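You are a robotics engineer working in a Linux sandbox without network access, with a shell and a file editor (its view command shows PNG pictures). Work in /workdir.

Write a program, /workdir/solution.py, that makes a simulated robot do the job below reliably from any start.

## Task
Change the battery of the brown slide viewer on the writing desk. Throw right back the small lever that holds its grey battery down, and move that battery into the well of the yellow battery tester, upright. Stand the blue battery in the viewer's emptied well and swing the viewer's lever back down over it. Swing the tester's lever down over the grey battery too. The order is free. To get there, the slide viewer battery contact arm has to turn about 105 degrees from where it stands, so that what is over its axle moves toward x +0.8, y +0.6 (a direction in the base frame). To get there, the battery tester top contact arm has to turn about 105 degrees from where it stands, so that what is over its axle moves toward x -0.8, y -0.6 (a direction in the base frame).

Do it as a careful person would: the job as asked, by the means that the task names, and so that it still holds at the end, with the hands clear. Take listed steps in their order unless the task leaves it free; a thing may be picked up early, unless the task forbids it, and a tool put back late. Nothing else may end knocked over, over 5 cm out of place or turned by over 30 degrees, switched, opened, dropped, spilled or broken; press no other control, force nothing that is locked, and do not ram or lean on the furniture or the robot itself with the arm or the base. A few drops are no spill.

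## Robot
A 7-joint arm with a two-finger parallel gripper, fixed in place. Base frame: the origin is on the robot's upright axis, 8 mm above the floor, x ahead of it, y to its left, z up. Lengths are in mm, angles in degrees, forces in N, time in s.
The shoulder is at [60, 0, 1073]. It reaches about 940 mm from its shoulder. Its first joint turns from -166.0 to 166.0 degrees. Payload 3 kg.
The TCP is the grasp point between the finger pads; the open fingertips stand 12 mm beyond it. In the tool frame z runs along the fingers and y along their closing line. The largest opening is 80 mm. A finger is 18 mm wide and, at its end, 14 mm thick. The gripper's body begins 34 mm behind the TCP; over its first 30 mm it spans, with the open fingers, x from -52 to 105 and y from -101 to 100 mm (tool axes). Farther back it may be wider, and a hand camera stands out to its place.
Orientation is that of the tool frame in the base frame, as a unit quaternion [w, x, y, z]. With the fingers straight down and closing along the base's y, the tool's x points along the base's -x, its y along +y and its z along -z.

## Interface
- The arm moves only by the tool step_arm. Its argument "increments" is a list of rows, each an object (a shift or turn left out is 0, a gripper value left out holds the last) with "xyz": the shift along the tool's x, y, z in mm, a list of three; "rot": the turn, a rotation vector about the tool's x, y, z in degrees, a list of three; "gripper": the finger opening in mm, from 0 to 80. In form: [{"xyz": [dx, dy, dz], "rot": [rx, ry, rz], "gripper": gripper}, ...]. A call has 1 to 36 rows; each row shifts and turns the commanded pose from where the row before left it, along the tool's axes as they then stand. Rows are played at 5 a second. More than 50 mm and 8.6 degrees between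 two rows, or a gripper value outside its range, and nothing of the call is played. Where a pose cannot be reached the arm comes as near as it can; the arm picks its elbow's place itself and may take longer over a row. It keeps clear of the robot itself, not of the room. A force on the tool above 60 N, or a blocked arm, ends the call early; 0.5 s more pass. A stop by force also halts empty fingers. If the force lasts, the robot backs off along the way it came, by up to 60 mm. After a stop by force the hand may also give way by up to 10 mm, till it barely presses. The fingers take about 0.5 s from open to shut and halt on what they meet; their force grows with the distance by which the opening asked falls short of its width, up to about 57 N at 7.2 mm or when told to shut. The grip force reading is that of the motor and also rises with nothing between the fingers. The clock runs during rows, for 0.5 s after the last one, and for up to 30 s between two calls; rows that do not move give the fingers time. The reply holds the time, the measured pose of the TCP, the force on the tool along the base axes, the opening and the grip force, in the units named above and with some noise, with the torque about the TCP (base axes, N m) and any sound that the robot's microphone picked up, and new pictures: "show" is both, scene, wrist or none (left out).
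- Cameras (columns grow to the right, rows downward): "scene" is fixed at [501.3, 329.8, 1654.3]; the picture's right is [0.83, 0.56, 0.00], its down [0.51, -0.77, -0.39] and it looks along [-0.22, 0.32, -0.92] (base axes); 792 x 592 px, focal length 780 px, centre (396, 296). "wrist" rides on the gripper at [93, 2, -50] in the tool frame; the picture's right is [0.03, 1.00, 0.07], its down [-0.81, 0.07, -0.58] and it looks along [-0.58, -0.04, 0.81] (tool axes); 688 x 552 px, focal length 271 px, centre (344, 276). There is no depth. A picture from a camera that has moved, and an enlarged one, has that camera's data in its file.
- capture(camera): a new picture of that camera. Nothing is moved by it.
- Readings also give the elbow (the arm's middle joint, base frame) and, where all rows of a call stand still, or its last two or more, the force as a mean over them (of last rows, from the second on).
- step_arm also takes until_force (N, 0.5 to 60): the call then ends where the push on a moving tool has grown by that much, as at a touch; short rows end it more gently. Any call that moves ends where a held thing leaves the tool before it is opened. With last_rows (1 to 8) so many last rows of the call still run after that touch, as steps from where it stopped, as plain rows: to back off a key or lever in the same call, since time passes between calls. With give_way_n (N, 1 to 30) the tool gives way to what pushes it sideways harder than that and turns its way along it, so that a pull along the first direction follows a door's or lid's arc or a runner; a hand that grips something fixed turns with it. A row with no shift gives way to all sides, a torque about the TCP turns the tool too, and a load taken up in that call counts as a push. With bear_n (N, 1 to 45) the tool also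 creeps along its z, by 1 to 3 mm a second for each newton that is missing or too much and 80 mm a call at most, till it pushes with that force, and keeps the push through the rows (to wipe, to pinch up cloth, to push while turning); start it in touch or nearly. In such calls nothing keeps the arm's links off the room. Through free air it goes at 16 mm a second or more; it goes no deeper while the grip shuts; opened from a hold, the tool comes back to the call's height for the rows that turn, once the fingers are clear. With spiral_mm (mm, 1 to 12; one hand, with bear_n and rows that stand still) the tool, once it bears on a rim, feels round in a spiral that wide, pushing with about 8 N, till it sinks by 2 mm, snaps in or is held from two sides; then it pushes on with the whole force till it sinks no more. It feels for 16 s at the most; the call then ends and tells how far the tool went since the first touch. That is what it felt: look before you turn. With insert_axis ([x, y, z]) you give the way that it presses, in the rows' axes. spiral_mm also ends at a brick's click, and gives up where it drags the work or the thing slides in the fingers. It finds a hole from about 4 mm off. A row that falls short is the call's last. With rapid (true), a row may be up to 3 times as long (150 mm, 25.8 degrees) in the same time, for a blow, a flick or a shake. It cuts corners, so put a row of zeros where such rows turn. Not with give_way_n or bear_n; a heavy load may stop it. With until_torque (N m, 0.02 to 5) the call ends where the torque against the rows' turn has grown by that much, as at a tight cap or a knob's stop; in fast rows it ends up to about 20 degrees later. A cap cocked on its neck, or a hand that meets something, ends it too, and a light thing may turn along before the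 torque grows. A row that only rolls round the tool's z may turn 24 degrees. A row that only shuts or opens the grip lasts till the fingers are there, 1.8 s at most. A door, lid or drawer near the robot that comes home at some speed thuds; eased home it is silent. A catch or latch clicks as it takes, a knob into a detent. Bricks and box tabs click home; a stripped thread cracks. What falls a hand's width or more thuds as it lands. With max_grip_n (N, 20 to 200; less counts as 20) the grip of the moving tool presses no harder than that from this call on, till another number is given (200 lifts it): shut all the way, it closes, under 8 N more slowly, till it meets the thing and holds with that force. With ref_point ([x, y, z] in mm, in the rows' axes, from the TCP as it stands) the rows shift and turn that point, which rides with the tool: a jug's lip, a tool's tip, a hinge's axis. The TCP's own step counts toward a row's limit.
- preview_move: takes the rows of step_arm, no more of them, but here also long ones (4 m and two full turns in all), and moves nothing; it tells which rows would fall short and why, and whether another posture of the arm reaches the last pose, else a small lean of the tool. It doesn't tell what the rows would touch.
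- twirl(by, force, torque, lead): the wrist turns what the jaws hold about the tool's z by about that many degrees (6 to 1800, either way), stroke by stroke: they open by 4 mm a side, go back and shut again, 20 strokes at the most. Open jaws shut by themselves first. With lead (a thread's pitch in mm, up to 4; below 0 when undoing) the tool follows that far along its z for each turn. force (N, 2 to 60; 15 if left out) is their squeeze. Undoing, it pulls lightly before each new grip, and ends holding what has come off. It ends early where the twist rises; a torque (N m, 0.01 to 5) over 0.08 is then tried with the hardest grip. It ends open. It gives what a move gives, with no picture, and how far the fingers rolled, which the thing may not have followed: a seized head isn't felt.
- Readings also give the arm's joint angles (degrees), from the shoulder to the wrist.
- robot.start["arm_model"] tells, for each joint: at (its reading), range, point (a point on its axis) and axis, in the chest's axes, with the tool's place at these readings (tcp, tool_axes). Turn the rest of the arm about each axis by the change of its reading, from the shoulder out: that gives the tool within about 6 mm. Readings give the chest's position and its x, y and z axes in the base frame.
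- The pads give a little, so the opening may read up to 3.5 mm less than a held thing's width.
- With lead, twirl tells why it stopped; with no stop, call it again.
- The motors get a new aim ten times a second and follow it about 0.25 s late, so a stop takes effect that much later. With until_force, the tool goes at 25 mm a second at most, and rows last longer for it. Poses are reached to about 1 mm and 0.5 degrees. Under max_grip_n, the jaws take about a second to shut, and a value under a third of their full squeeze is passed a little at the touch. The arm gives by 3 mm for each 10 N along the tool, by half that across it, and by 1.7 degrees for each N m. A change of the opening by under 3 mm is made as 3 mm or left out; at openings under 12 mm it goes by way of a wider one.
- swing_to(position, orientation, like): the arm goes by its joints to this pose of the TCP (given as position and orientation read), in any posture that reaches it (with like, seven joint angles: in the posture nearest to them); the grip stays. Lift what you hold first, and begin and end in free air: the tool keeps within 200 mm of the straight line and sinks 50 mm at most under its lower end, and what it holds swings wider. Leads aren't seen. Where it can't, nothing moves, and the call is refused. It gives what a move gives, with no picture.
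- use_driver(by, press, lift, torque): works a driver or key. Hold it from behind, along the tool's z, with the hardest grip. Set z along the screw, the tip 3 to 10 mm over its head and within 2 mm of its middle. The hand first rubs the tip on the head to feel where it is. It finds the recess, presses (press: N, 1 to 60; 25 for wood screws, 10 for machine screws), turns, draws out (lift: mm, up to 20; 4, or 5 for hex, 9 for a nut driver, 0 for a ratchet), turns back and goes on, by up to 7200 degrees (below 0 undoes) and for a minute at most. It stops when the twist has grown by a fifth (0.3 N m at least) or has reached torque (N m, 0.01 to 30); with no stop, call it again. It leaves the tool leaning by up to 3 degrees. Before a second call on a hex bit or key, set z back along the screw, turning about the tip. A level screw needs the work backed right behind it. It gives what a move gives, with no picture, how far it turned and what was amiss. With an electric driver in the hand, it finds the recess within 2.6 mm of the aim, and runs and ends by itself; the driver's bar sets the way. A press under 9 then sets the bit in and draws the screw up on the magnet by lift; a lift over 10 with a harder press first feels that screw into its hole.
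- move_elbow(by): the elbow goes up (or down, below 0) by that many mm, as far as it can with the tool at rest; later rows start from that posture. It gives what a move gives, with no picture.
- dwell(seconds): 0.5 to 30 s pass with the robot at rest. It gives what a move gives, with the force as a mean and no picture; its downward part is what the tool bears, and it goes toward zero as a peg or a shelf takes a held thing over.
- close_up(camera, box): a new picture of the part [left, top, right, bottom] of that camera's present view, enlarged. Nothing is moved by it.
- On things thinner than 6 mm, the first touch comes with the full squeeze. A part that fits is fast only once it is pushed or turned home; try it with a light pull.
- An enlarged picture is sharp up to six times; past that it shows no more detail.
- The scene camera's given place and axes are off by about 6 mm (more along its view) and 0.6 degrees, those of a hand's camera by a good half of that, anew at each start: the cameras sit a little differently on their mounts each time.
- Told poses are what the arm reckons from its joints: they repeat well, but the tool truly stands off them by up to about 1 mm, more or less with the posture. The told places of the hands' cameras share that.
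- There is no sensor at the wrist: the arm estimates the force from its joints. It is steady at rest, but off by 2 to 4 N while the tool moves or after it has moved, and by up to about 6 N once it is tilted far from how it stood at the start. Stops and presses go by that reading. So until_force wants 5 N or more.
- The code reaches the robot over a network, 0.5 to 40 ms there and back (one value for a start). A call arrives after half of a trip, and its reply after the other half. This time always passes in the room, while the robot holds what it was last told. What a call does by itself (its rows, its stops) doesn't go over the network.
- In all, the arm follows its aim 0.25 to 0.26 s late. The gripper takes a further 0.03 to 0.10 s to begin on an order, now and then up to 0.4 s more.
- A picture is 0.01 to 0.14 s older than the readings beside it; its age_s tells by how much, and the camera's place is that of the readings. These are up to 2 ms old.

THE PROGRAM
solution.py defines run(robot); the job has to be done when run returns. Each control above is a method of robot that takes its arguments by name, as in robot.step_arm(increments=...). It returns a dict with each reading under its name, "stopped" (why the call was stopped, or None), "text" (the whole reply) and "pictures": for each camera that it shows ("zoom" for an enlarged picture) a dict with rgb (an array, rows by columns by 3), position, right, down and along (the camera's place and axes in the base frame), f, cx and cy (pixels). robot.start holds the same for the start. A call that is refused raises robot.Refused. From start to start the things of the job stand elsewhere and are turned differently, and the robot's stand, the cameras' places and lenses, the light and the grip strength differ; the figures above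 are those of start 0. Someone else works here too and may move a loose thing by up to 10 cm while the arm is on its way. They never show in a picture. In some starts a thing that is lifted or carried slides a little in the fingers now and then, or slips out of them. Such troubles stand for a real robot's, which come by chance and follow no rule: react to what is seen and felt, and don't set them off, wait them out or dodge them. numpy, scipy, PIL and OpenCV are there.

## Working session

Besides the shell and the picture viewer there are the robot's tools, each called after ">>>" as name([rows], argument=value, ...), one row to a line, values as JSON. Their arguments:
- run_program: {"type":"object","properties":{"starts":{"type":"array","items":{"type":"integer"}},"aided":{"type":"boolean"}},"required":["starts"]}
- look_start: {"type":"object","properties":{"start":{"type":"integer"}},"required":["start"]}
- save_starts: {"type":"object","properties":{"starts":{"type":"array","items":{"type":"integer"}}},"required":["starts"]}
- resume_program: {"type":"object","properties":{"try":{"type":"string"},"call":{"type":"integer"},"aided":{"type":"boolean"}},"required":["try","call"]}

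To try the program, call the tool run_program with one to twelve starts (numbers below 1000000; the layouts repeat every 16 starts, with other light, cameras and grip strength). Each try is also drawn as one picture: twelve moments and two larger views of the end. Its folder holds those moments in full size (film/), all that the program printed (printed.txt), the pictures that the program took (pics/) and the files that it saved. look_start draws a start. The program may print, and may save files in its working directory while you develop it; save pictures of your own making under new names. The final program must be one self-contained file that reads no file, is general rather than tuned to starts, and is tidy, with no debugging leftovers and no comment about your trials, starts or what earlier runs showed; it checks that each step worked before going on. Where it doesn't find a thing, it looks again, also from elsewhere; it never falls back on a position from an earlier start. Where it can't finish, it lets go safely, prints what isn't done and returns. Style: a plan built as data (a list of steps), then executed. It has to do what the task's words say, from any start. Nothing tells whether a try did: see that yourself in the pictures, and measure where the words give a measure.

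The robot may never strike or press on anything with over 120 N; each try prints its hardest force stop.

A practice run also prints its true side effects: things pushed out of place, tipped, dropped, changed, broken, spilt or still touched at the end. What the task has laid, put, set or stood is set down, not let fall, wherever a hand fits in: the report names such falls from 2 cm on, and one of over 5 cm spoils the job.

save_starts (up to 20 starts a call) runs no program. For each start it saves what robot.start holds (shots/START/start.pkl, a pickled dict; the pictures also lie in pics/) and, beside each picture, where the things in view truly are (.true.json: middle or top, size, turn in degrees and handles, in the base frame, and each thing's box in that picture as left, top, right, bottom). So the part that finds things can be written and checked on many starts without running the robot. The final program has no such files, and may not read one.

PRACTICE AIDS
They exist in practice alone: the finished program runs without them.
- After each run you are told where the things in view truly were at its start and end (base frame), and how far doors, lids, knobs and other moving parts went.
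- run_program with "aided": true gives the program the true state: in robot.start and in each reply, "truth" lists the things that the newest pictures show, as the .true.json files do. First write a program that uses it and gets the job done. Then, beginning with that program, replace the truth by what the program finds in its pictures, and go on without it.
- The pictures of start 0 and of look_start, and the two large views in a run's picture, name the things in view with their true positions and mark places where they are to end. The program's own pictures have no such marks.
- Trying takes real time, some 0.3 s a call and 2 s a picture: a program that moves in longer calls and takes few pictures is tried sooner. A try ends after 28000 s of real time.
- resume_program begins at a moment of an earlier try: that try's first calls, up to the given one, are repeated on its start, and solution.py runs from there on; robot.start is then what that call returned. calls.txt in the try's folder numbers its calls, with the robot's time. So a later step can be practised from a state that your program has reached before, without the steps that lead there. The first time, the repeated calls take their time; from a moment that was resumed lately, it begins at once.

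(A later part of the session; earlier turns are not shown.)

>>> run_program(starts=[50,51,52,53,54,55,56,57,58,59,60,61])

```text
start 50: the program ran to its end; ended at 335 s after 293 calls; force stops 0; side effects: none; picture: runs/021_start50/film.png
truly, at the start (base frame, mm): slide viewer battery contact arm middle [452.0, 620.0, 852.0], turned to 2.8 degrees (shut 0.0, open 110.0); battery middle [452.0, 621.0, 823.0], turned -42.0 degrees; battery tester well top [499.0, 486.0, 754.0], turned -64.0 degrees; television stand middle [-203.0, 1617.0, 288.0], turned -49.0 degrees; battery tester top contact arm middle [523.0, 498.0, 825.0], turned to 110.0 degrees (shut 0.0, open 110.0); battery middle [239.0, 718.0, 752.0], turned 69.0 degrees; slide viewer battery well top [453.0, 621.0, 799.0], turned -42.0 degrees; battery tester test button middle [442.0, 459.0, 756.0], slid to -0.0 (shut 0.0, open 3.0); battery tester middle [473.0, 473.0, 765.0], turned -64.0 degrees; slide viewer light button middle [372.0, 588.0, 835.0], slid to -0.0 (shut 0.0, open 3.0); ink pad middle [722.0, 335.0, 735.0], turned -49.0 degrees; index card middle [658.0, 445.0, 729.0], turned -49.0 degrees
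truly, at the end (base frame, mm): slide viewer battery contact arm middle [457.0, 624.0, 852.0], turned to 2.7 degrees (shut 0.0, open 110.0); battery middle [498.0, 479.0, 779.0], turned -80.0 degrees; battery tester well top [499.0, 480.0, 754.0], turned -62.0 degrees; television stand middle [-203.0, 1617.0, 288.0], turned -49.0 degrees; battery tester top contact arm middle [498.0, 479.0, 807.0], turned to 2.5 degrees (shut 0.0, open 110.0); battery middle [456.0, 625.0, 824.0], turned 29.0 degrees; slide viewer battery well top [458.0, 625.0, 799.0], turned -42.0 degrees; battery tester test button middle [443.0, 450.0, 756.0], slid to -0.0 (shut 0.0, open 3.0); battery tester middle [473.0, 466.0, 765.0], turned -62.0 degrees; slide viewer light button middle [377.0, 593.0, 835.0], slid to -0.0 (shut 0.0, open 3.0); ink pad middle [722.0, 335.0, 735.0], turned -49.0 degrees; index card middle [658.0, 445.0, 729.0], turned -49.0 degrees
truly, parts that move: slide viewer battery contact arm turns from 0 (shut) to 110 (open) degrees: 2.8 at the start, 0.6 to 110 on the way, 2.7 at the end; battery tester top contact arm turns from 0 (shut) to 110 (open) degrees: 110 at the start, 0.5 to 110 on the way, 2.5 at the end; battery tester test button slides from 0 (shut) to 3 (open) mm: -0 at the start, -0 to -0 on the way, -0 at the end; slide viewer light button slides from 0 (shut) to 3 (open) mm: -0 at the start, -0 to -0 on the way, -0 at the end; adding machine plus button slides from 0 (shut) to 3 (open) mm: -0 at the start, -0 to -0 on the way, -0 at the end; adding machine zero button slides from 0 (shut) to 3 (open) mm: -0 at the start, -0 to -0 on the way, -0 at the end; adding machine three button slides from 0 (shut) to 3 (open) mm: -0 at the start, -0 to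 -0 on the way, -0 at the end; adding machine two button slides from 0 (shut) to 3 (open) mm: -0 at the start, -0 to -0 on the way, -0 at the end
Done.

start 51: the program ran to its end; ended at 362 s after 320 calls; force stops 0; side effects: none; picture: runs/021_start51/film.png
truly, at the start (base frame, mm): slide viewer battery contact arm middle [354.0, 622.0, 822.0], turned to 2.1 degrees (shut 0.0, open 110.0); battery middle [355.0, 623.0, 794.0], turned -46.0 degrees; battery tester well top [422.0, 518.0, 727.0], turned -26.0 degrees; television stand middle [-392.0, 1518.0, 271.0], turned -42.0 degrees; battery tester top contact arm middle [434.0, 542.0, 795.0], turned to 110.0 degrees (shut 0.0, open 110.0); battery middle [199.0, 697.0, 724.0], turned -170.0 degrees; slide viewer battery well top [355.0, 623.0, 771.0], turned -46.0 degrees; battery tester test button middle [396.0, 463.0, 728.0], slid to -0.0 (shut 0.0, open 3.0); battery tester middle [410.0, 493.0, 737.0], turned -26.0 degrees; ink pad middle [662.0, 391.0, 708.0], turned -42.0 degrees
truly, at the end (base frame, mm): slide viewer battery contact arm middle [362.0, 627.0, 821.0], turned to 1.8 degrees (shut 0.0, open 110.0); battery middle [423.0, 525.0, 750.0], turned -27.0 degrees; battery tester well top [423.0, 524.0, 727.0], turned -26.0 degrees; television stand middle [-392.0, 1518.0, 271.0], turned -42.0 degrees; battery tester top contact arm middle [422.0, 522.0, 778.0], turned to 1.7 degrees (shut 0.0, open 110.0); battery middle [362.0, 628.0, 794.0], turned -77.0 degrees; slide viewer battery well top [363.0, 628.0, 771.0], turned -46.0 degrees; battery tester test button middle [395.0, 468.0, 728.0], slid to -0.0 (shut 0.0, open 3.0); battery tester middle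 [410.0, 498.0, 737.0], turned -26.0 degrees; ink pad middle [662.0, 391.0, 708.0], turned -42.0 degrees
truly, parts that move: slide viewer battery contact arm turns from 0 (shut) to 110 (open) degrees: 2.1 at the start, 0.5 to 110 on the way, 1.8 at the end; battery tester top contact arm turns from 0 (shut) to 110 (open) degrees: 110 at the start, 0.4 to 110 on the way, 1.7 at the end; battery tester test button slides from 0 (shut) to 3 (open) mm: -0 at the start, -0 to -0 on the way, -0 at the end; slide viewer light button slides from 0 (shut) to 3 (open) mm: -0 at the start, -0 to -0 on the way, -0 at the end; adding machine plus button slides from 0 (shut) to 3 (open) mm: -0 at the start, -0 to -0 on the way, -0 at the end; adding machine three button slides from 0 (shut) to 3 (open) mm: -0 at the start, -0 to -0 on the way, -0 at the end; adding machine zero button slides from 0 (shut) to 3 (open) mm: -0 at the start, -0 to -0 on the way, -0 at the end; adding machine two button slides from 0 (shut) to 3 (open) mm: -0 at the start, -0 to -0 on the way, -0 at the end
Trying to stand the blue battery in the viewer: the arm stopped: stopped in row 8: the held thing left the tool; the commanded pose is now the measured one
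Done.

start 52: the program ran to its end; ended at 336 s after 301 calls; force stops 0; side effects: none; picture: runs/021_start52/film.png
truly, at the start (base frame, mm): slide viewer battery contact arm middle [422.0, 621.0, 828.0], turned to 1.8 degrees (shut 0.0, open 110.0); battery middle [422.0, 622.0, 801.0], turned -36.0 degrees; battery tester well top [495.0, 505.0, 734.0], turned -64.0 degrees; television stand middle [-253.0, 1558.0, 280.0], turned -46.0 degrees; battery tester top contact arm middle [518.0, 516.0, 802.0], turned to 110.0 degrees (shut 0.0, open 110.0); battery middle [221.0, 606.0, 731.0], turned 168.0 degrees; slide viewer battery well top [422.0, 622.0, 777.0], turned -36.0 degrees
truly, at the end (base frame, mm): slide viewer battery contact arm middle [428.0, 621.0, 828.0], turned to 1.7 degrees (shut 0.0, open 110.0); battery middle [500.0, 503.0, 757.0], turned -76.0 degrees; battery tester well top [500.0, 504.0, 734.0], turned -64.0 degrees; television stand middle [-253.0, 1558.0, 280.0], turned -46.0 degrees; battery tester top contact arm middle [499.0, 503.0, 784.0], turned to 1.6 degrees (shut 0.0, open 110.0); battery middle [428.0, 622.0, 801.0], turned 162.0 degrees; slide viewer battery well top [429.0, 622.0, 777.0], turned -37.0 degrees
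truly, parts that move: slide viewer battery contact arm turns from 0 (shut) to 110 (open) degrees: 1.8 at the start, 0.4 to 110 on the way, 1.7 at the end; battery tester top contact arm turns from 0 (shut) to 110 (open) degrees: 110 at the start, 0.3 to 110 on the way, 1.6 at the end; slide viewer light button slides from 0 (shut) to 3 (open) mm: -0 at the start, -0 to -0 on the way, -0 at the end; battery tester test button slides from 0 (shut) to 3 (open) mm: -0 at the start, -0 to -0 on the way, -0 at the end; adding machine plus button slides from 0 (shut) to 3 (open) mm: -0 at the start, -0 to -0 on the way, -0 at the end; adding machine three button slides from 0 (shut) to 3 (open) mm: -0 at the start, -0 to -0 on the way, -0 at the end; adding machine zero button slides from 0 (shut) to 3 (open) mm: -0 at the start, -0 to -0 on the way, -0 at the end; adding machine two button slides from 0 (shut) to 3 (open) mm: -0 at the start, -0 to -0 on the way, -0 at the end
Done.

start 53: the program ran to its end; ended at 348 s after 303 calls; force stops 0; side effects: none; picture: runs/021_start53/film.png
truly, at the start (base frame, mm): slide viewer battery contact arm middle [358.0, 647.0, 832.0], turned to 2.1 degrees (shut 0.0, open 110.0); battery middle [359.0, 648.0, 805.0], turned -54.0 degrees; battery tester well top [448.0, 552.0, 738.0], turned -51.0 degrees; television stand middle [-353.0, 1577.0, 284.0], turned -44.0 degrees; battery tester top contact arm middle [468.0, 568.0, 806.0], turned to 110.0 degrees (shut 0.0, open 110.0); battery middle [233.0, 727.0, 735.0], turned -80.0 degrees; slide viewer battery well top [360.0, 648.0, 781.0], turned -54.0 degrees
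truly, at the end (base frame, mm): slide viewer battery contact arm middle [363.0, 651.0, 832.0], turned to 1.8 degrees (shut 0.0, open 110.0); battery middle [443.0, 553.0, 761.0], turned -51.0 degrees; battery tester well top [445.0, 554.0, 738.0], turned -51.0 degrees; television stand middle [-353.0, 1577.0, 284.0], turned -44.0 degrees; battery tester top contact arm middle [444.0, 553.0, 788.0], turned to 1.8 degrees (shut 0.0, open 110.0); battery middle [362.0, 651.0, 805.0], turned -13.0 degrees; slide viewer battery well top [364.0, 652.0, 781.0], turned -55.0 degrees
truly, parts that move: slide viewer battery contact arm turns from 0 (shut) to 110 (open) degrees: 2.1 at the start, 0.5 to 110 on the way, 1.8 at the end; battery tester top contact arm turns from 0 (shut) to 110 (open) degrees: 110 at the start, 0.8 to 110 on the way, 1.8 at the end; slide viewer light button slides from 0 (shut) to 3 (open) mm: -0 at the start, -0 to -0 on the way, -0 at the end; adding machine zero button slides from 0 (shut) to 3 (open) mm: -0 at the start, -0 to -0 on the way, -0 at the end; battery tester test button slides from 0 (shut) to 3 (open) mm: -0 at the start, -0 to -0 on the way, -0 at the end; adding machine one button slides from 0 (shut) to 3 (open) mm: -0 at the start, -0 to -0 on the way, -0 at the end; adding machine two button slides from 0 (shut) to 3 (open) mm: -0 at the start, -0 to -0 on the way, -0 at the end; adding machine three button slides from 0 (shut) to 3 (open) mm: -0 at the start, -0 to -0 on the way, -0 at the end
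Done.

start 54: the program ran to its end; ended at 326 s after 279 calls; force stops 0; side effects: none; picture: runs/021_start54/film.png
truly, at the start (base frame, mm): slide viewer battery contact arm middle [442.0, 619.0, 944.0], turned to 2.2 degrees (shut 0.0, open 110.0); battery middle [443.0, 620.0, 913.0], turned -53.0 degrees; battery tester well top [511.0, 489.0, 837.0], turned -60.0 degrees; battery tester top contact arm middle [537.0, 503.0, 915.0], turned to 110.0 degrees (shut 0.0, open 110.0); battery middle [145.0, 665.0, 834.0], turned 3.0 degrees; slide viewer battery well top [443.0, 620.0, 887.0], turned -53.0 degrees; slide viewer light button middle [348.0, 602.0, 926.0], slid to -0.0 (shut 0.0, open 3.0); battery tester test button middle [451.0, 454.0, 839.0], slid to -0.0 (shut 0.0, open 3.0); battery tester middle [483.0, 472.0, 849.0], turned -60.0 degrees; slide viewer middle [374.0, 621.0, 874.0], turned -53.0 degrees
truly, at the end (base frame, mm): slide viewer battery contact arm middle [443.0, 622.0, 944.0], turned to 1.7 degrees (shut 0.0, open 110.0); battery middle [513.0, 488.0, 863.0], turned -60.0 degrees; battery tester well top [514.0, 490.0, 837.0], turned -60.0 degrees; battery tester top contact arm middle [513.0, 489.0, 895.0], turned to 1.8 degrees (shut 0.0, open 110.0); battery middle [443.0, 621.0, 913.0], turned -44.0 degrees; slide viewer battery well top [444.0, 623.0, 887.0], turned -54.0 degrees; slide viewer light button middle [349.0, 606.0, 926.0], slid to -0.0 (shut 0.0, open 3.0); battery tester test button middle [453.0, 455.0, 839.0], slid to -0.0 (shut 0.0, open 3.0); battery tester middle [486.0, 474.0, 849.0], turned -60.0 degrees; slide viewer middle [375.0, 625.0, 874.0], turned -54.0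 degrees
truly, parts that move: slide viewer battery contact arm turns from 0 (shut) to 110 (open) degrees: 2.2 at the start, 0.4 to 110 on the way, 1.7 at the end; battery tester top contact arm turns from 0 (shut) to 110 (open) degrees: 110 at the start, 0.6 to 110 on the way, 1.8 at the end; slide viewer light button slides from 0 (shut) to 3 (open) mm: -0 at the start, -0 to -0 on the way, -0 at the end; battery tester test button slides from 0 (shut) to 3 (open) mm: -0 at the start, -0 to -0 on the way, -0 at the end; adding machine plus button slides from 0 (shut) to 3 (open) mm: -0 at the start, -0 to -0 on the way, -0 at the end; adding machine three button slides from 0 (shut) to 3 (open) mm: -0 at the start, -0 to -0 on the way, -0 at the end; adding machine zero button slides from 0 (shut) to 3 (open) mm: -0 at the start, -0 to -0 on the way, -0 at the end; adding machine two button slides from 0 (shut) to 3 (open) mm: -0 at the start, -0 to -0 on the way, -0 at the end
Done.

start 55: the program ran to its end; ended at 312 s after 290 calls; force stops 0; side effects: none; picture: runs/021_start55/film.png
truly, at the start (base frame, mm): slide viewer battery contact arm middle [370.0, 674.0, 828.0], turned to 1.7 degrees (shut 0.0, open 110.0); battery middle [371.0, 675.0, 800.0], turned -36.0 degrees; battery tester well top [453.0, 558.0, 734.0], turned -59.0 degrees; television stand middle [-427.0, 1528.0, 280.0], turned -39.0 degrees; battery tester top contact arm middle [475.0, 571.0, 802.0], turned to 110.0 degrees (shut 0.0, open 110.0); battery middle [175.0, 658.0, 731.0], turned -44.0 degrees; slide viewer battery well top [371.0, 675.0, 777.0], turned -36.0 degrees; battery tester test button middle [400.0, 526.0, 735.0], slid to -0.0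 (shut 0.0, open 3.0); battery tester middle [429.0, 543.0, 744.0], turned -59.0 degrees; slide viewer light button middle [296.0, 636.0, 812.0], slid to -0.0 (shut 0.0, open 3.0)
truly, at the end (base frame, mm): slide viewer battery contact arm middle [378.0, 682.0, 828.0], turned to 1.6 degrees (shut 0.0, open 110.0); battery middle [456.0, 559.0, 757.0], turned -64.0 degrees; battery tester well top [458.0, 560.0, 734.0], turned -59.0 degrees; television stand middle [-427.0, 1528.0, 280.0], turned -39.0 degrees; battery tester top contact arm middle [457.0, 559.0, 784.0], turned to 1.5 degrees (shut 0.0, open 110.0); battery middle [378.0, 682.0, 801.0], turned -34.0 degrees; slide viewer battery well top [379.0, 683.0, 777.0], turned -37.0 degrees; battery tester test button middle [405.0, 529.0, 735.0], slid to -0.0 (shut 0.0, open 3.0); battery tester middle [433.0, 545.0, 744.0], turned -59.0 degrees; slide viewer light button middle [304.0, 644.0, 812.0], slid to -0.0 (shut 0.0, open 3.0)
truly, parts that move: slide viewer battery contact arm turns from 0 (shut) to 110 (open) degrees: 1.7 at the start, 0.3 to 110 on the way, 1.6 at the end; battery tester top contact arm turns from 0 (shut) to 110 (open) degrees: 110 at the start, 0.2 to 110 on the way, 1.5 at the end; battery tester test button slides from 0 (shut) to 3 (open) mm: -0 at the start, -0 to -0 on the way, -0 at the end; slide viewer light button slides from 0 (shut) to 3 (open) mm: -0 at the start, -0 to -0 on the way, -0 at the end; adding machine plus button slides from 0 (shut) to 3 (open) mm: -0 at the start, -0 to -0 on the way, -0 at the end; adding machine zero button slides from 0 (shut) to 3 (open) mm: -0 at the start, -0 to -0 on the way, -0 at the end; adding machine three button slides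 from 0 (shut) to 3 (open) mm: -0 at the start, -0 to -0 on the way, -0 at the end; adding machine two button slides from 0 (shut) to 3 (open) mm: -0 at the start, -0 to -0 on the way, -0 at the end
Done.

start 56: the program ran to its end; ended at 296 s after 261 calls; force stops 0; side effects: none; picture: runs/021_start56/film.png
truly, at the start (base frame, mm): slide viewer battery contact arm middle [484.0, 631.0, 827.0], turned to 1.7 degrees (shut 0.0, open 110.0); battery middle [485.0, 631.0, 799.0], turned -40.0 degrees; battery tester well top [558.0, 500.0, 732.0], turned -59.0 degrees; television stand middle [-206.0, 1567.0, 278.0], turned -46.0 degrees; battery tester top contact arm middle [580.0, 513.0, 801.0], turned to 110.0 degrees (shut 0.0, open 110.0); battery middle [356.0, 699.0, 729.0], turned 149.0 degrees; slide viewer battery well top [485.0, 632.0, 776.0], turned -40.0 degrees; battery tester test button middle [505.0, 468.0, 734.0], slid to -0.0 (shut 0.0, open 3.0); battery tester middle [533.0, 485.0, 743.0], turned -59.0 degrees; ink pad middle [768.0, 378.0, 713.0], turned -46.0 degrees; index card middle [700.0, 481.0, 707.0], turned -46.0 degrees; expired library card middle [838.0, 290.0, 707.0], turned -46.0 degrees; slide viewer light button middle [407.0, 598.0, 810.0], slid to -0.0 (shut 0.0, open 3.0)
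truly, at the end (base frame, mm): slide viewer battery contact arm middle [501.0, 651.0, 844.0], turned to 110.0 degrees (shut 0.0, open 110.0); battery middle [558.0, 500.0, 756.0], turned -60.0 degrees; battery tester well top [558.0, 500.0, 732.0], turned -59.0 degrees; television stand middle [-206.0, 1567.0, 278.0], turned -46.0 degrees; battery tester top contact arm middle [580.0, 513.0, 801.0], turned to 110.0 degrees (shut 0.0, open 110.0); battery middle [395.0, 739.0, 712.0], turned -87.0 degrees; slide viewer battery well top [485.0, 631.0, 776.0], turned -40.0 degrees; battery tester test button middle [505.0, 469.0, 734.0], slid to -0.0 (shut 0.0, open 3.0); battery tester middle [533.0, 485.0, 743.0], turned -59.0 degrees; ink pad middle [768.0, 378.0, 713.0], turned -46.0 degrees; index card middle [700.0, 481.0, 707.0], turned -46.0 degrees; expired library card middle [838.0, 290.0, 707.0], turned -46.0 degrees; slide viewer light button middle [408.0, 596.0, 810.0], slid to -0.0 (shut 0.0, open 3.0)
truly, parts that move: slide viewer battery contact arm turns from 0 (shut) to 110 (open) degrees: 1.7 at the start, 1.6 to 110 on the way, 110 at the end; battery tester top contact arm turns from 0 (shut) to 110 (open) degrees: 110 at the start, 110 to 110 on the way, 110 at the end; battery tester test button slides from 0 (shut) to 3 (open) mm: -0 at the start, -0 to -0 on the way, -0 at the end; slide viewer light button slides from 0 (shut) to 3 (open) mm: -0 at the start, -0 to -0 on the way, -0 at the end; adding machine zero button slides from 0 (shut) to 3 (open) mm: -0 at the start, -0 to -0 on the way, -0 at the end; writing desk pencil drawer slides from 0 (shut) to 268 (open) mm: 0 at the start, 0 to 0 on the way, 0 at the end; adding machine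 two button slides from 0 (shut) to 3 (open) mm: -0 at the start, -0 to -0 on the way, -0 at the end; adding machine three button slides from 0 (shut) to 3 (open) mm: -0 at the start, -0 to -0 on the way, -0 at the end
Trying to stand the blue battery in the viewer: the arm stopped: stopped in row 4: the held thing left the tool; the commanded pose is now the measured one
Trying to stand the blue battery in the viewer: the hand can't get at the blue battery
Trying to stand the blue battery in the viewer: the hand can't get at the blue battery
Trying to stand the blue battery in the viewer: the hand can't get at the blue battery
Trying to stand the blue battery in the viewer: the hand can't get at the blue battery
Trying to stand the blue battery in the viewer: the hand can't get at the blue battery
Not done: stand the blue battery in the viewer; swing the viewer's lever down; swing the tester's lever down; check the tester; check the viewer

start 57: the program ran to its end; ended at 336 s after 288 calls; force stops 0; side effects: none; picture: runs/021_start57/film.png
truly, at the start (base frame, mm): slide viewer battery contact arm middle [438.0, 589.0, 970.0], turned to 2.2 degrees (shut 0.0, open 110.0); battery middle [439.0, 590.0, 938.0], turned -50.0 degrees; battery tester well top [518.0, 455.0, 860.0], turned -45.0 degrees; television stand middle [-400.0, 1641.0, 334.0], turned -43.0 degrees; battery tester top contact arm middle [539.0, 477.0, 940.0], turned to 110.0 degrees (shut 0.0, open 110.0); battery middle [272.0, 658.0, 857.0], turned -66.0 degrees; slide viewer battery well top [439.0, 590.0, 911.0], turned -50.0 degrees; slide viewer light button middle [344.0, 566.0, 951.0], slid to -0.0 (shut 0.0, open 3.0)
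truly, at the end (base frame, mm): slide viewer battery contact arm middle [440.0, 594.0, 970.0], turned to 1.9 degrees (shut 0.0, open 110.0); battery middle [517.0, 456.0, 887.0], turned -44.0 degrees; battery tester well top [517.0, 456.0, 860.0], turned -44.0 degrees; television stand middle [-400.0, 1641.0, 334.0], turned -43.0 degrees; battery tester top contact arm middle [516.0, 455.0, 919.0], turned to 2.3 degrees (shut 0.0, open 110.0); battery middle [440.0, 595.0, 938.0], turned 14.0 degrees; slide viewer battery well top [441.0, 595.0, 911.0], turned -51.0 degrees; slide viewer light button middle [345.0, 574.0, 951.0], slid to -0.0 (shut 0.0, open 3.0)
truly, parts that move: slide viewer battery contact arm turns from 0 (shut) to 110 (open) degrees: 2.2 at the start, 1 to 110 on the way, 1.9 at the end; battery tester top contact arm turns from 0 (shut) to 110 (open) degrees: 110 at the start, 1.2 to 110 on the way, 2.3 at the end; slide viewer light button slides from 0 (shut) to 3 (open) mm: -0 at the start, -0 to -0 on the way, -0 at the end; battery tester test button slides from 0 (shut) to 3 (open) mm: -0 at the start, -0 to -0 on the way, -0 at the end; adding machine zero button slides from 0 (shut) to 3 (open) mm: -0 at the start, -0 to -0 on the way, -0 at the end; adding machine two button slides from 0 (shut) to 3 (open) mm: -0 at the start, -0 to -0 on the way, -0 at the end; adding machine one button slides from 0 (shut) to 3 (open) mm: -0 at the start, -0 to -0 on the way, -0 at the end; adding machine three button slides from 0 (shut) to 3 (open) mm: -0 at the start, -0 to -0 on the way, -0 at the end
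Done.

start 58: the program ran to its end; ended at 313 s after 282 calls; force stops 0; side effects: none; picture: runs/021_start58/film.png
truly, at the start (base frame, mm): slide viewer battery contact arm middle [452.0, 666.0, 869.0], turned to 2.4 degrees (shut 0.0, open 110.0); battery middle [452.0, 667.0, 840.0], turned -44.0 degrees; battery tester well top [546.0, 535.0, 770.0], turned -60.0 degrees; television stand middle [-278.0, 1624.0, 296.0], turned -44.0 degrees; battery tester top contact arm middle [569.0, 549.0, 842.0], turned to 110.0 degrees (shut 0.0, open 110.0); battery middle [264.0, 663.0, 767.0], turned 103.0 degrees; slide viewer battery well top [452.0, 667.0, 816.0], turned -44.0 degrees; slide viewer light button middle [369.0, 637.0, 852.0], slid to -0.0 (shut 0.0, open 3.0); slide viewer middle [390.0, 658.0, 804.0], turned -44.0 degrees; battery tester test button middle [491.0, 503.0, 772.0], slid to -0.0 (shut 0.0, open 3.0); battery tester middle [520.0, 520.0, 781.0], turned -60.0 degrees
truly, at the end (base frame, mm): slide viewer battery contact arm middle [458.0, 671.0, 869.0], turned to 2.1 degrees (shut 0.0, open 110.0); battery middle [549.0, 538.0, 794.0], turned -61.0 degrees; battery tester well top [550.0, 537.0, 770.0], turned -61.0 degrees; television stand middle [-278.0, 1624.0, 296.0], turned -44.0 degrees; battery tester top contact arm middle [548.0, 537.0, 823.0], turned to 1.9 degrees (shut 0.0, open 110.0); battery middle [456.0, 672.0, 840.0], turned 114.0 degrees; slide viewer battery well top [458.0, 672.0, 816.0], turned -45.0 degrees; slide viewer light button middle [375.0, 643.0, 852.0], slid to -0.0 (shut 0.0, open 3.0); slide viewer middle [396.0, 664.0, 804.0], turned -45.0 degrees; battery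 tester test button middle [494.0, 506.0, 772.0], slid to -0.0 (shut 0.0, open 3.0); battery tester middle [524.0, 523.0, 781.0], turned -61.0 degrees
truly, parts that move: slide viewer battery contact arm turns from 0 (shut) to 110 (open) degrees: 2.4 at the start, 0.5 to 110 on the way, 2.1 at the end; battery tester top contact arm turns from 0 (shut) to 110 (open) degrees: 110 at the start, 0.4 to 110 on the way, 1.9 at the end; slide viewer light button slides from 0 (shut) to 3 (open) mm: -0 at the start, -0 to -0 on the way, -0 at the end; battery tester test button slides from 0 (shut) to 3 (open) mm: -0 at the start, -0 to -0 on the way, -0 at the end; adding machine zero button slides from 0 (shut) to 3 (open) mm: -0 at the start, -0 to -0 on the way, -0 at the end; adding machine two button slides from 0 (shut) to 3 (open) mm: -0 at the start, -0 to -0 on the way, -0 at the end; adding machine three button slides from 0 (shut) to 3 (open) mm: -0 at the start, -0 to -0 on the way, -0 at the end; adding machine one button slides from 0 (shut) to 3 (open) mm: -0 at the start, -0 to -0 on the way, -0 at the end
Done.

start 59: the program ran to its end; ended at 310 s after 279 calls; force stops 0; side effects: none; picture: runs/021_start59/film.png
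truly, at the start (base frame, mm): slide viewer battery contact arm middle [395.0, 611.0, 918.0], turned to 2.5 degrees (shut 0.0, open 110.0); battery middle [395.0, 612.0, 887.0], turned -36.0 degrees; battery tester well top [480.0, 497.0, 813.0], turned -34.0 degrees; battery tester top contact arm middle [496.0, 521.0, 889.0], turned to 110.0 degrees (shut 0.0, open 110.0); battery middle [174.0, 614.0, 810.0], turned -36.0 degrees; slide viewer battery well top [396.0, 612.0, 862.0], turned -36.0 degrees; slide viewer light button middle [313.0, 568.0, 900.0], slid to -0.0 (shut 0.0, open 3.0); battery tester test button middle [441.0, 441.0, 815.0], slid to -0.0 (shut 0.0, open 3.0); slide viewer middle [331.0, 593.0, 849.0], turned -36.0 degrees; battery tester middle [462.0, 471.0, 825.0], turned -34.0 degrees
truly, at the end (base frame, mm): slide viewer battery contact arm middle [396.0, 611.0, 918.0], turned to 2.3 degrees (shut 0.0, open 110.0); battery middle [480.0, 498.0, 839.0], turned -34.0 degrees; battery tester well top [482.0, 500.0, 813.0], turned -34.0 degrees; battery tester top contact arm middle [481.0, 499.0, 869.0], turned to 2.1 degrees (shut 0.0, open 110.0); battery middle [395.0, 611.0, 887.0], turned -19.0 degrees; slide viewer battery well top [396.0, 613.0, 862.0], turned -35.0 degrees; slide viewer light button middle [314.0, 567.0, 900.0], slid to -0.0 (shut 0.0, open 3.0); battery tester test button middle [444.0, 444.0, 815.0], slid to -0.0 (shut 0.0, open 3.0); slide viewer middle [332.0, 593.0, 849.0], turned -35.0 degrees; battery tester middle [464.0, 474.0, 825.0], turned -34.0 degrees
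truly, parts that move: slide viewer battery contact arm turns from 0 (shut) to 110 (open) degrees: 2.5 at the start, 0.6 to 110 on the way, 2.3 at the end; battery tester top contact arm turns from 0 (shut) to 110 (open) degrees: 110 at the start, 0.8 to 110 on the way, 2.1 at the end; slide viewer light button slides from 0 (shut) to 3 (open) mm: -0 at the start, -0 to -0 on the way, -0 at the end; battery tester test button slides from 0 (shut) to 3 (open) mm: -0 at the start, -0 to -0 on the way, -0 at the end; adding machine plus button slides from 0 (shut) to 3 (open) mm: -0 at the start, -0 to -0 on the way, -0 at the end; adding machine three button slides from 0 (shut) to 3 (open) mm: -0 at the start, -0 to -0 on the way, -0 at the end; adding machine zero button slides from 0 (shut) to 3 (open) mm: -0 at the start, -0 to -0 on the way, -0 at the end; adding machine two button slides from 0 (shut) to 3 (open) mm: -0 at the start, -0 to -0 on the way, -0 at the end
Done.

start 60: the program ran to its end; ended at 307 s after 279 calls; force stops 0; side effects: none; picture: runs/021_start60/film.png
truly, at the start (base frame, mm): slide viewer battery contact arm middle [465.0, 658.0, 838.0], turned to 2.2 degrees (shut 0.0, open 110.0); battery middle [466.0, 659.0, 810.0], turned -49.0 degrees; battery tester well top [540.0, 563.0, 742.0], turned -33.0 degrees; battery tester top contact arm middle [555.0, 584.0, 811.0], turned to 110.0 degrees (shut 0.0, open 110.0); battery middle [263.0, 680.0, 739.0], turned -148.0 degrees; slide viewer battery well top [466.0, 659.0, 786.0], turned -49.0 degrees; slide viewer light button middle [383.0, 636.0, 821.0], slid to -0.0 (shut 0.0, open 3.0); slide viewer middle [405.0, 655.0, 775.0], turned -49.0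 degrees
truly, at the end (base frame, mm): slide viewer battery contact arm middle [472.0, 660.0, 838.0], turned to 1.8 degrees (shut 0.0, open 110.0); battery middle [544.0, 566.0, 765.0], turned -26.0 degrees; battery tester well top [545.0, 567.0, 742.0], turned -32.0 degrees; battery tester top contact arm middle [544.0, 566.0, 793.0], turned to 1.8 degrees (shut 0.0, open 110.0); battery middle [472.0, 660.0, 810.0], turned -144.0 degrees; slide viewer battery well top [473.0, 661.0, 786.0], turned -49.0 degrees; slide viewer light button middle [390.0, 639.0, 821.0], slid to -0.0 (shut 0.0, open 3.0); slide viewer middle [411.0, 658.0, 775.0], turned -49.0 degrees
truly, parts that move: slide viewer battery contact arm turns from 0 (shut) to 110 (open) degrees: 2.2 at the start, 0.6 to 110 on the way, 1.8 at the end; battery tester top contact arm turns from 0 (shut) to 110 (open) degrees: 110 at the start, 0.7 to 110 on the way, 1.8 at the end; slide viewer light button slides from 0 (shut) to 3 (open) mm: -0 at the start, -0 to -0 on the way, -0 at the end; battery tester test button slides from 0 (shut) to 3 (open) mm: -0 at the start, -0 to -0 on the way, -0 at the end; adding machine plus button slides from 0 (shut) to 3 (open) mm: -0 at the start, -0 to -0 on the way, -0 at the end; adding machine three button slides from 0 (shut) to 3 (open) mm: -0 at the start, -0 to -0 on the way, -0 at the end; adding machine zero button slides from 0 (shut) to 3 (open) mm: -0 at the start, -0 to -0 on the way, -0 at the end; adding machine two button slides from 0 (shut) to 3 (open) mm: -0 at the start, -0 to -0 on the way, -0 at the end
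Done.

start 61: the program ran to its end; ended at 359 s after 320 calls; force stops 0; side effects: none; picture: runs/021_start61/film.png
truly, at the start (base frame, mm): slide viewer battery contact arm middle [442.0, 570.0, 818.0], turned to 2.2 degrees (shut 0.0, open 110.0); battery middle [443.0, 570.0, 791.0], turned -50.0 degrees; battery tester well top [515.0, 449.0, 724.0], turned -66.0 degrees; television stand middle [-195.0, 1548.0, 270.0], turned -49.0 degrees; battery tester top contact arm middle [538.0, 460.0, 792.0], turned to 110.0 degrees (shut 0.0, open 110.0); battery middle [235.0, 593.0, 721.0], turned 114.0 degrees; slide viewer battery well top [443.0, 570.0, 767.0], turned -50.0 degrees; slide viewer light button middle [361.0, 550.0, 802.0], slid to -0.0 (shut 0.0, open 3.0); slide viewer middle [383.0, 568.0, 756.0], turned -50.0 degrees; battery tester test button middle [459.0, 424.0, 726.0], slid to -0.0 (shut 0.0, open 3.0); photo slide middle [290.0, 756.0, 699.0], turned -53.0 degrees; photo slide middle [350.0, 722.0, 699.0], turned -48.0 degrees
truly, at the end (base frame, mm): slide viewer battery contact arm middle [448.0, 575.0, 818.0], turned to 1.9 degrees (shut 0.0, open 110.0); battery middle [516.0, 452.0, 747.0], turned -67.0 degrees; battery tester well top [517.0, 452.0, 724.0], turned -67.0 degrees; television stand middle [-195.0, 1548.0, 270.0], turned -49.0 degrees; battery tester top contact arm middle [515.0, 452.0, 775.0], turned to 2.0 degrees (shut 0.0, open 110.0); battery middle [448.0, 574.0, 791.0], turned 117.0 degrees; slide viewer battery well top [449.0, 575.0, 767.0], turned -50.0 degrees; slide viewer light button middle [367.0, 555.0, 802.0], slid to -0.0 (shut 0.0, open 3.0); slide viewer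 middle [388.0, 573.0, 756.0], turned -50.0 degrees; battery tester test button middle [460.0, 428.0, 726.0], slid to -0.0 (shut 0.0, open 3.0); photo slide middle [290.0, 756.0, 699.0], turned -53.0 degrees; photo slide middle [350.0, 722.0, 699.0], turned -48.0 degrees
truly, parts that move: slide viewer battery contact arm turns from 0 (shut) to 110 (open) degrees: 2.2 at the start, 0.7 to 110 on the way, 1.9 at the end; battery tester top contact arm turns from 0 (shut) to 110 (open) degrees: 110 at the start, 0.8 to 110 on the way, 2 at the end; slide viewer light button slides from 0 (shut) to 3 (open) mm: -0 at the start, -0 to -0 on the way, -0 at the end; battery tester test button slides from 0 (shut) to 3 (open) mm: -0 at the start, -0 to -0 on the way, -0 at the end; adding machine zero button slides from 0 (shut) to 3 (open) mm: -0 at the start, -0 to -0 on the way, -0 at the end; writing desk pencil drawer slides from 0 (shut) to 268 (open) mm: 0 at the start, 0 to 0 on the way, 0 at the end; adding machine one button slides from 0 (shut) to 3 (open) mm: -0 at the start, -0 to -0 on the way, -0 at the end; adding machine three button slides from 0 (shut) to 3 (open) mm: -0 at the start, -0 to -0 on the way, -0 at the end
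Trying to stand the blue battery in the viewer: the blue battery slid in the fingers
Done.
```

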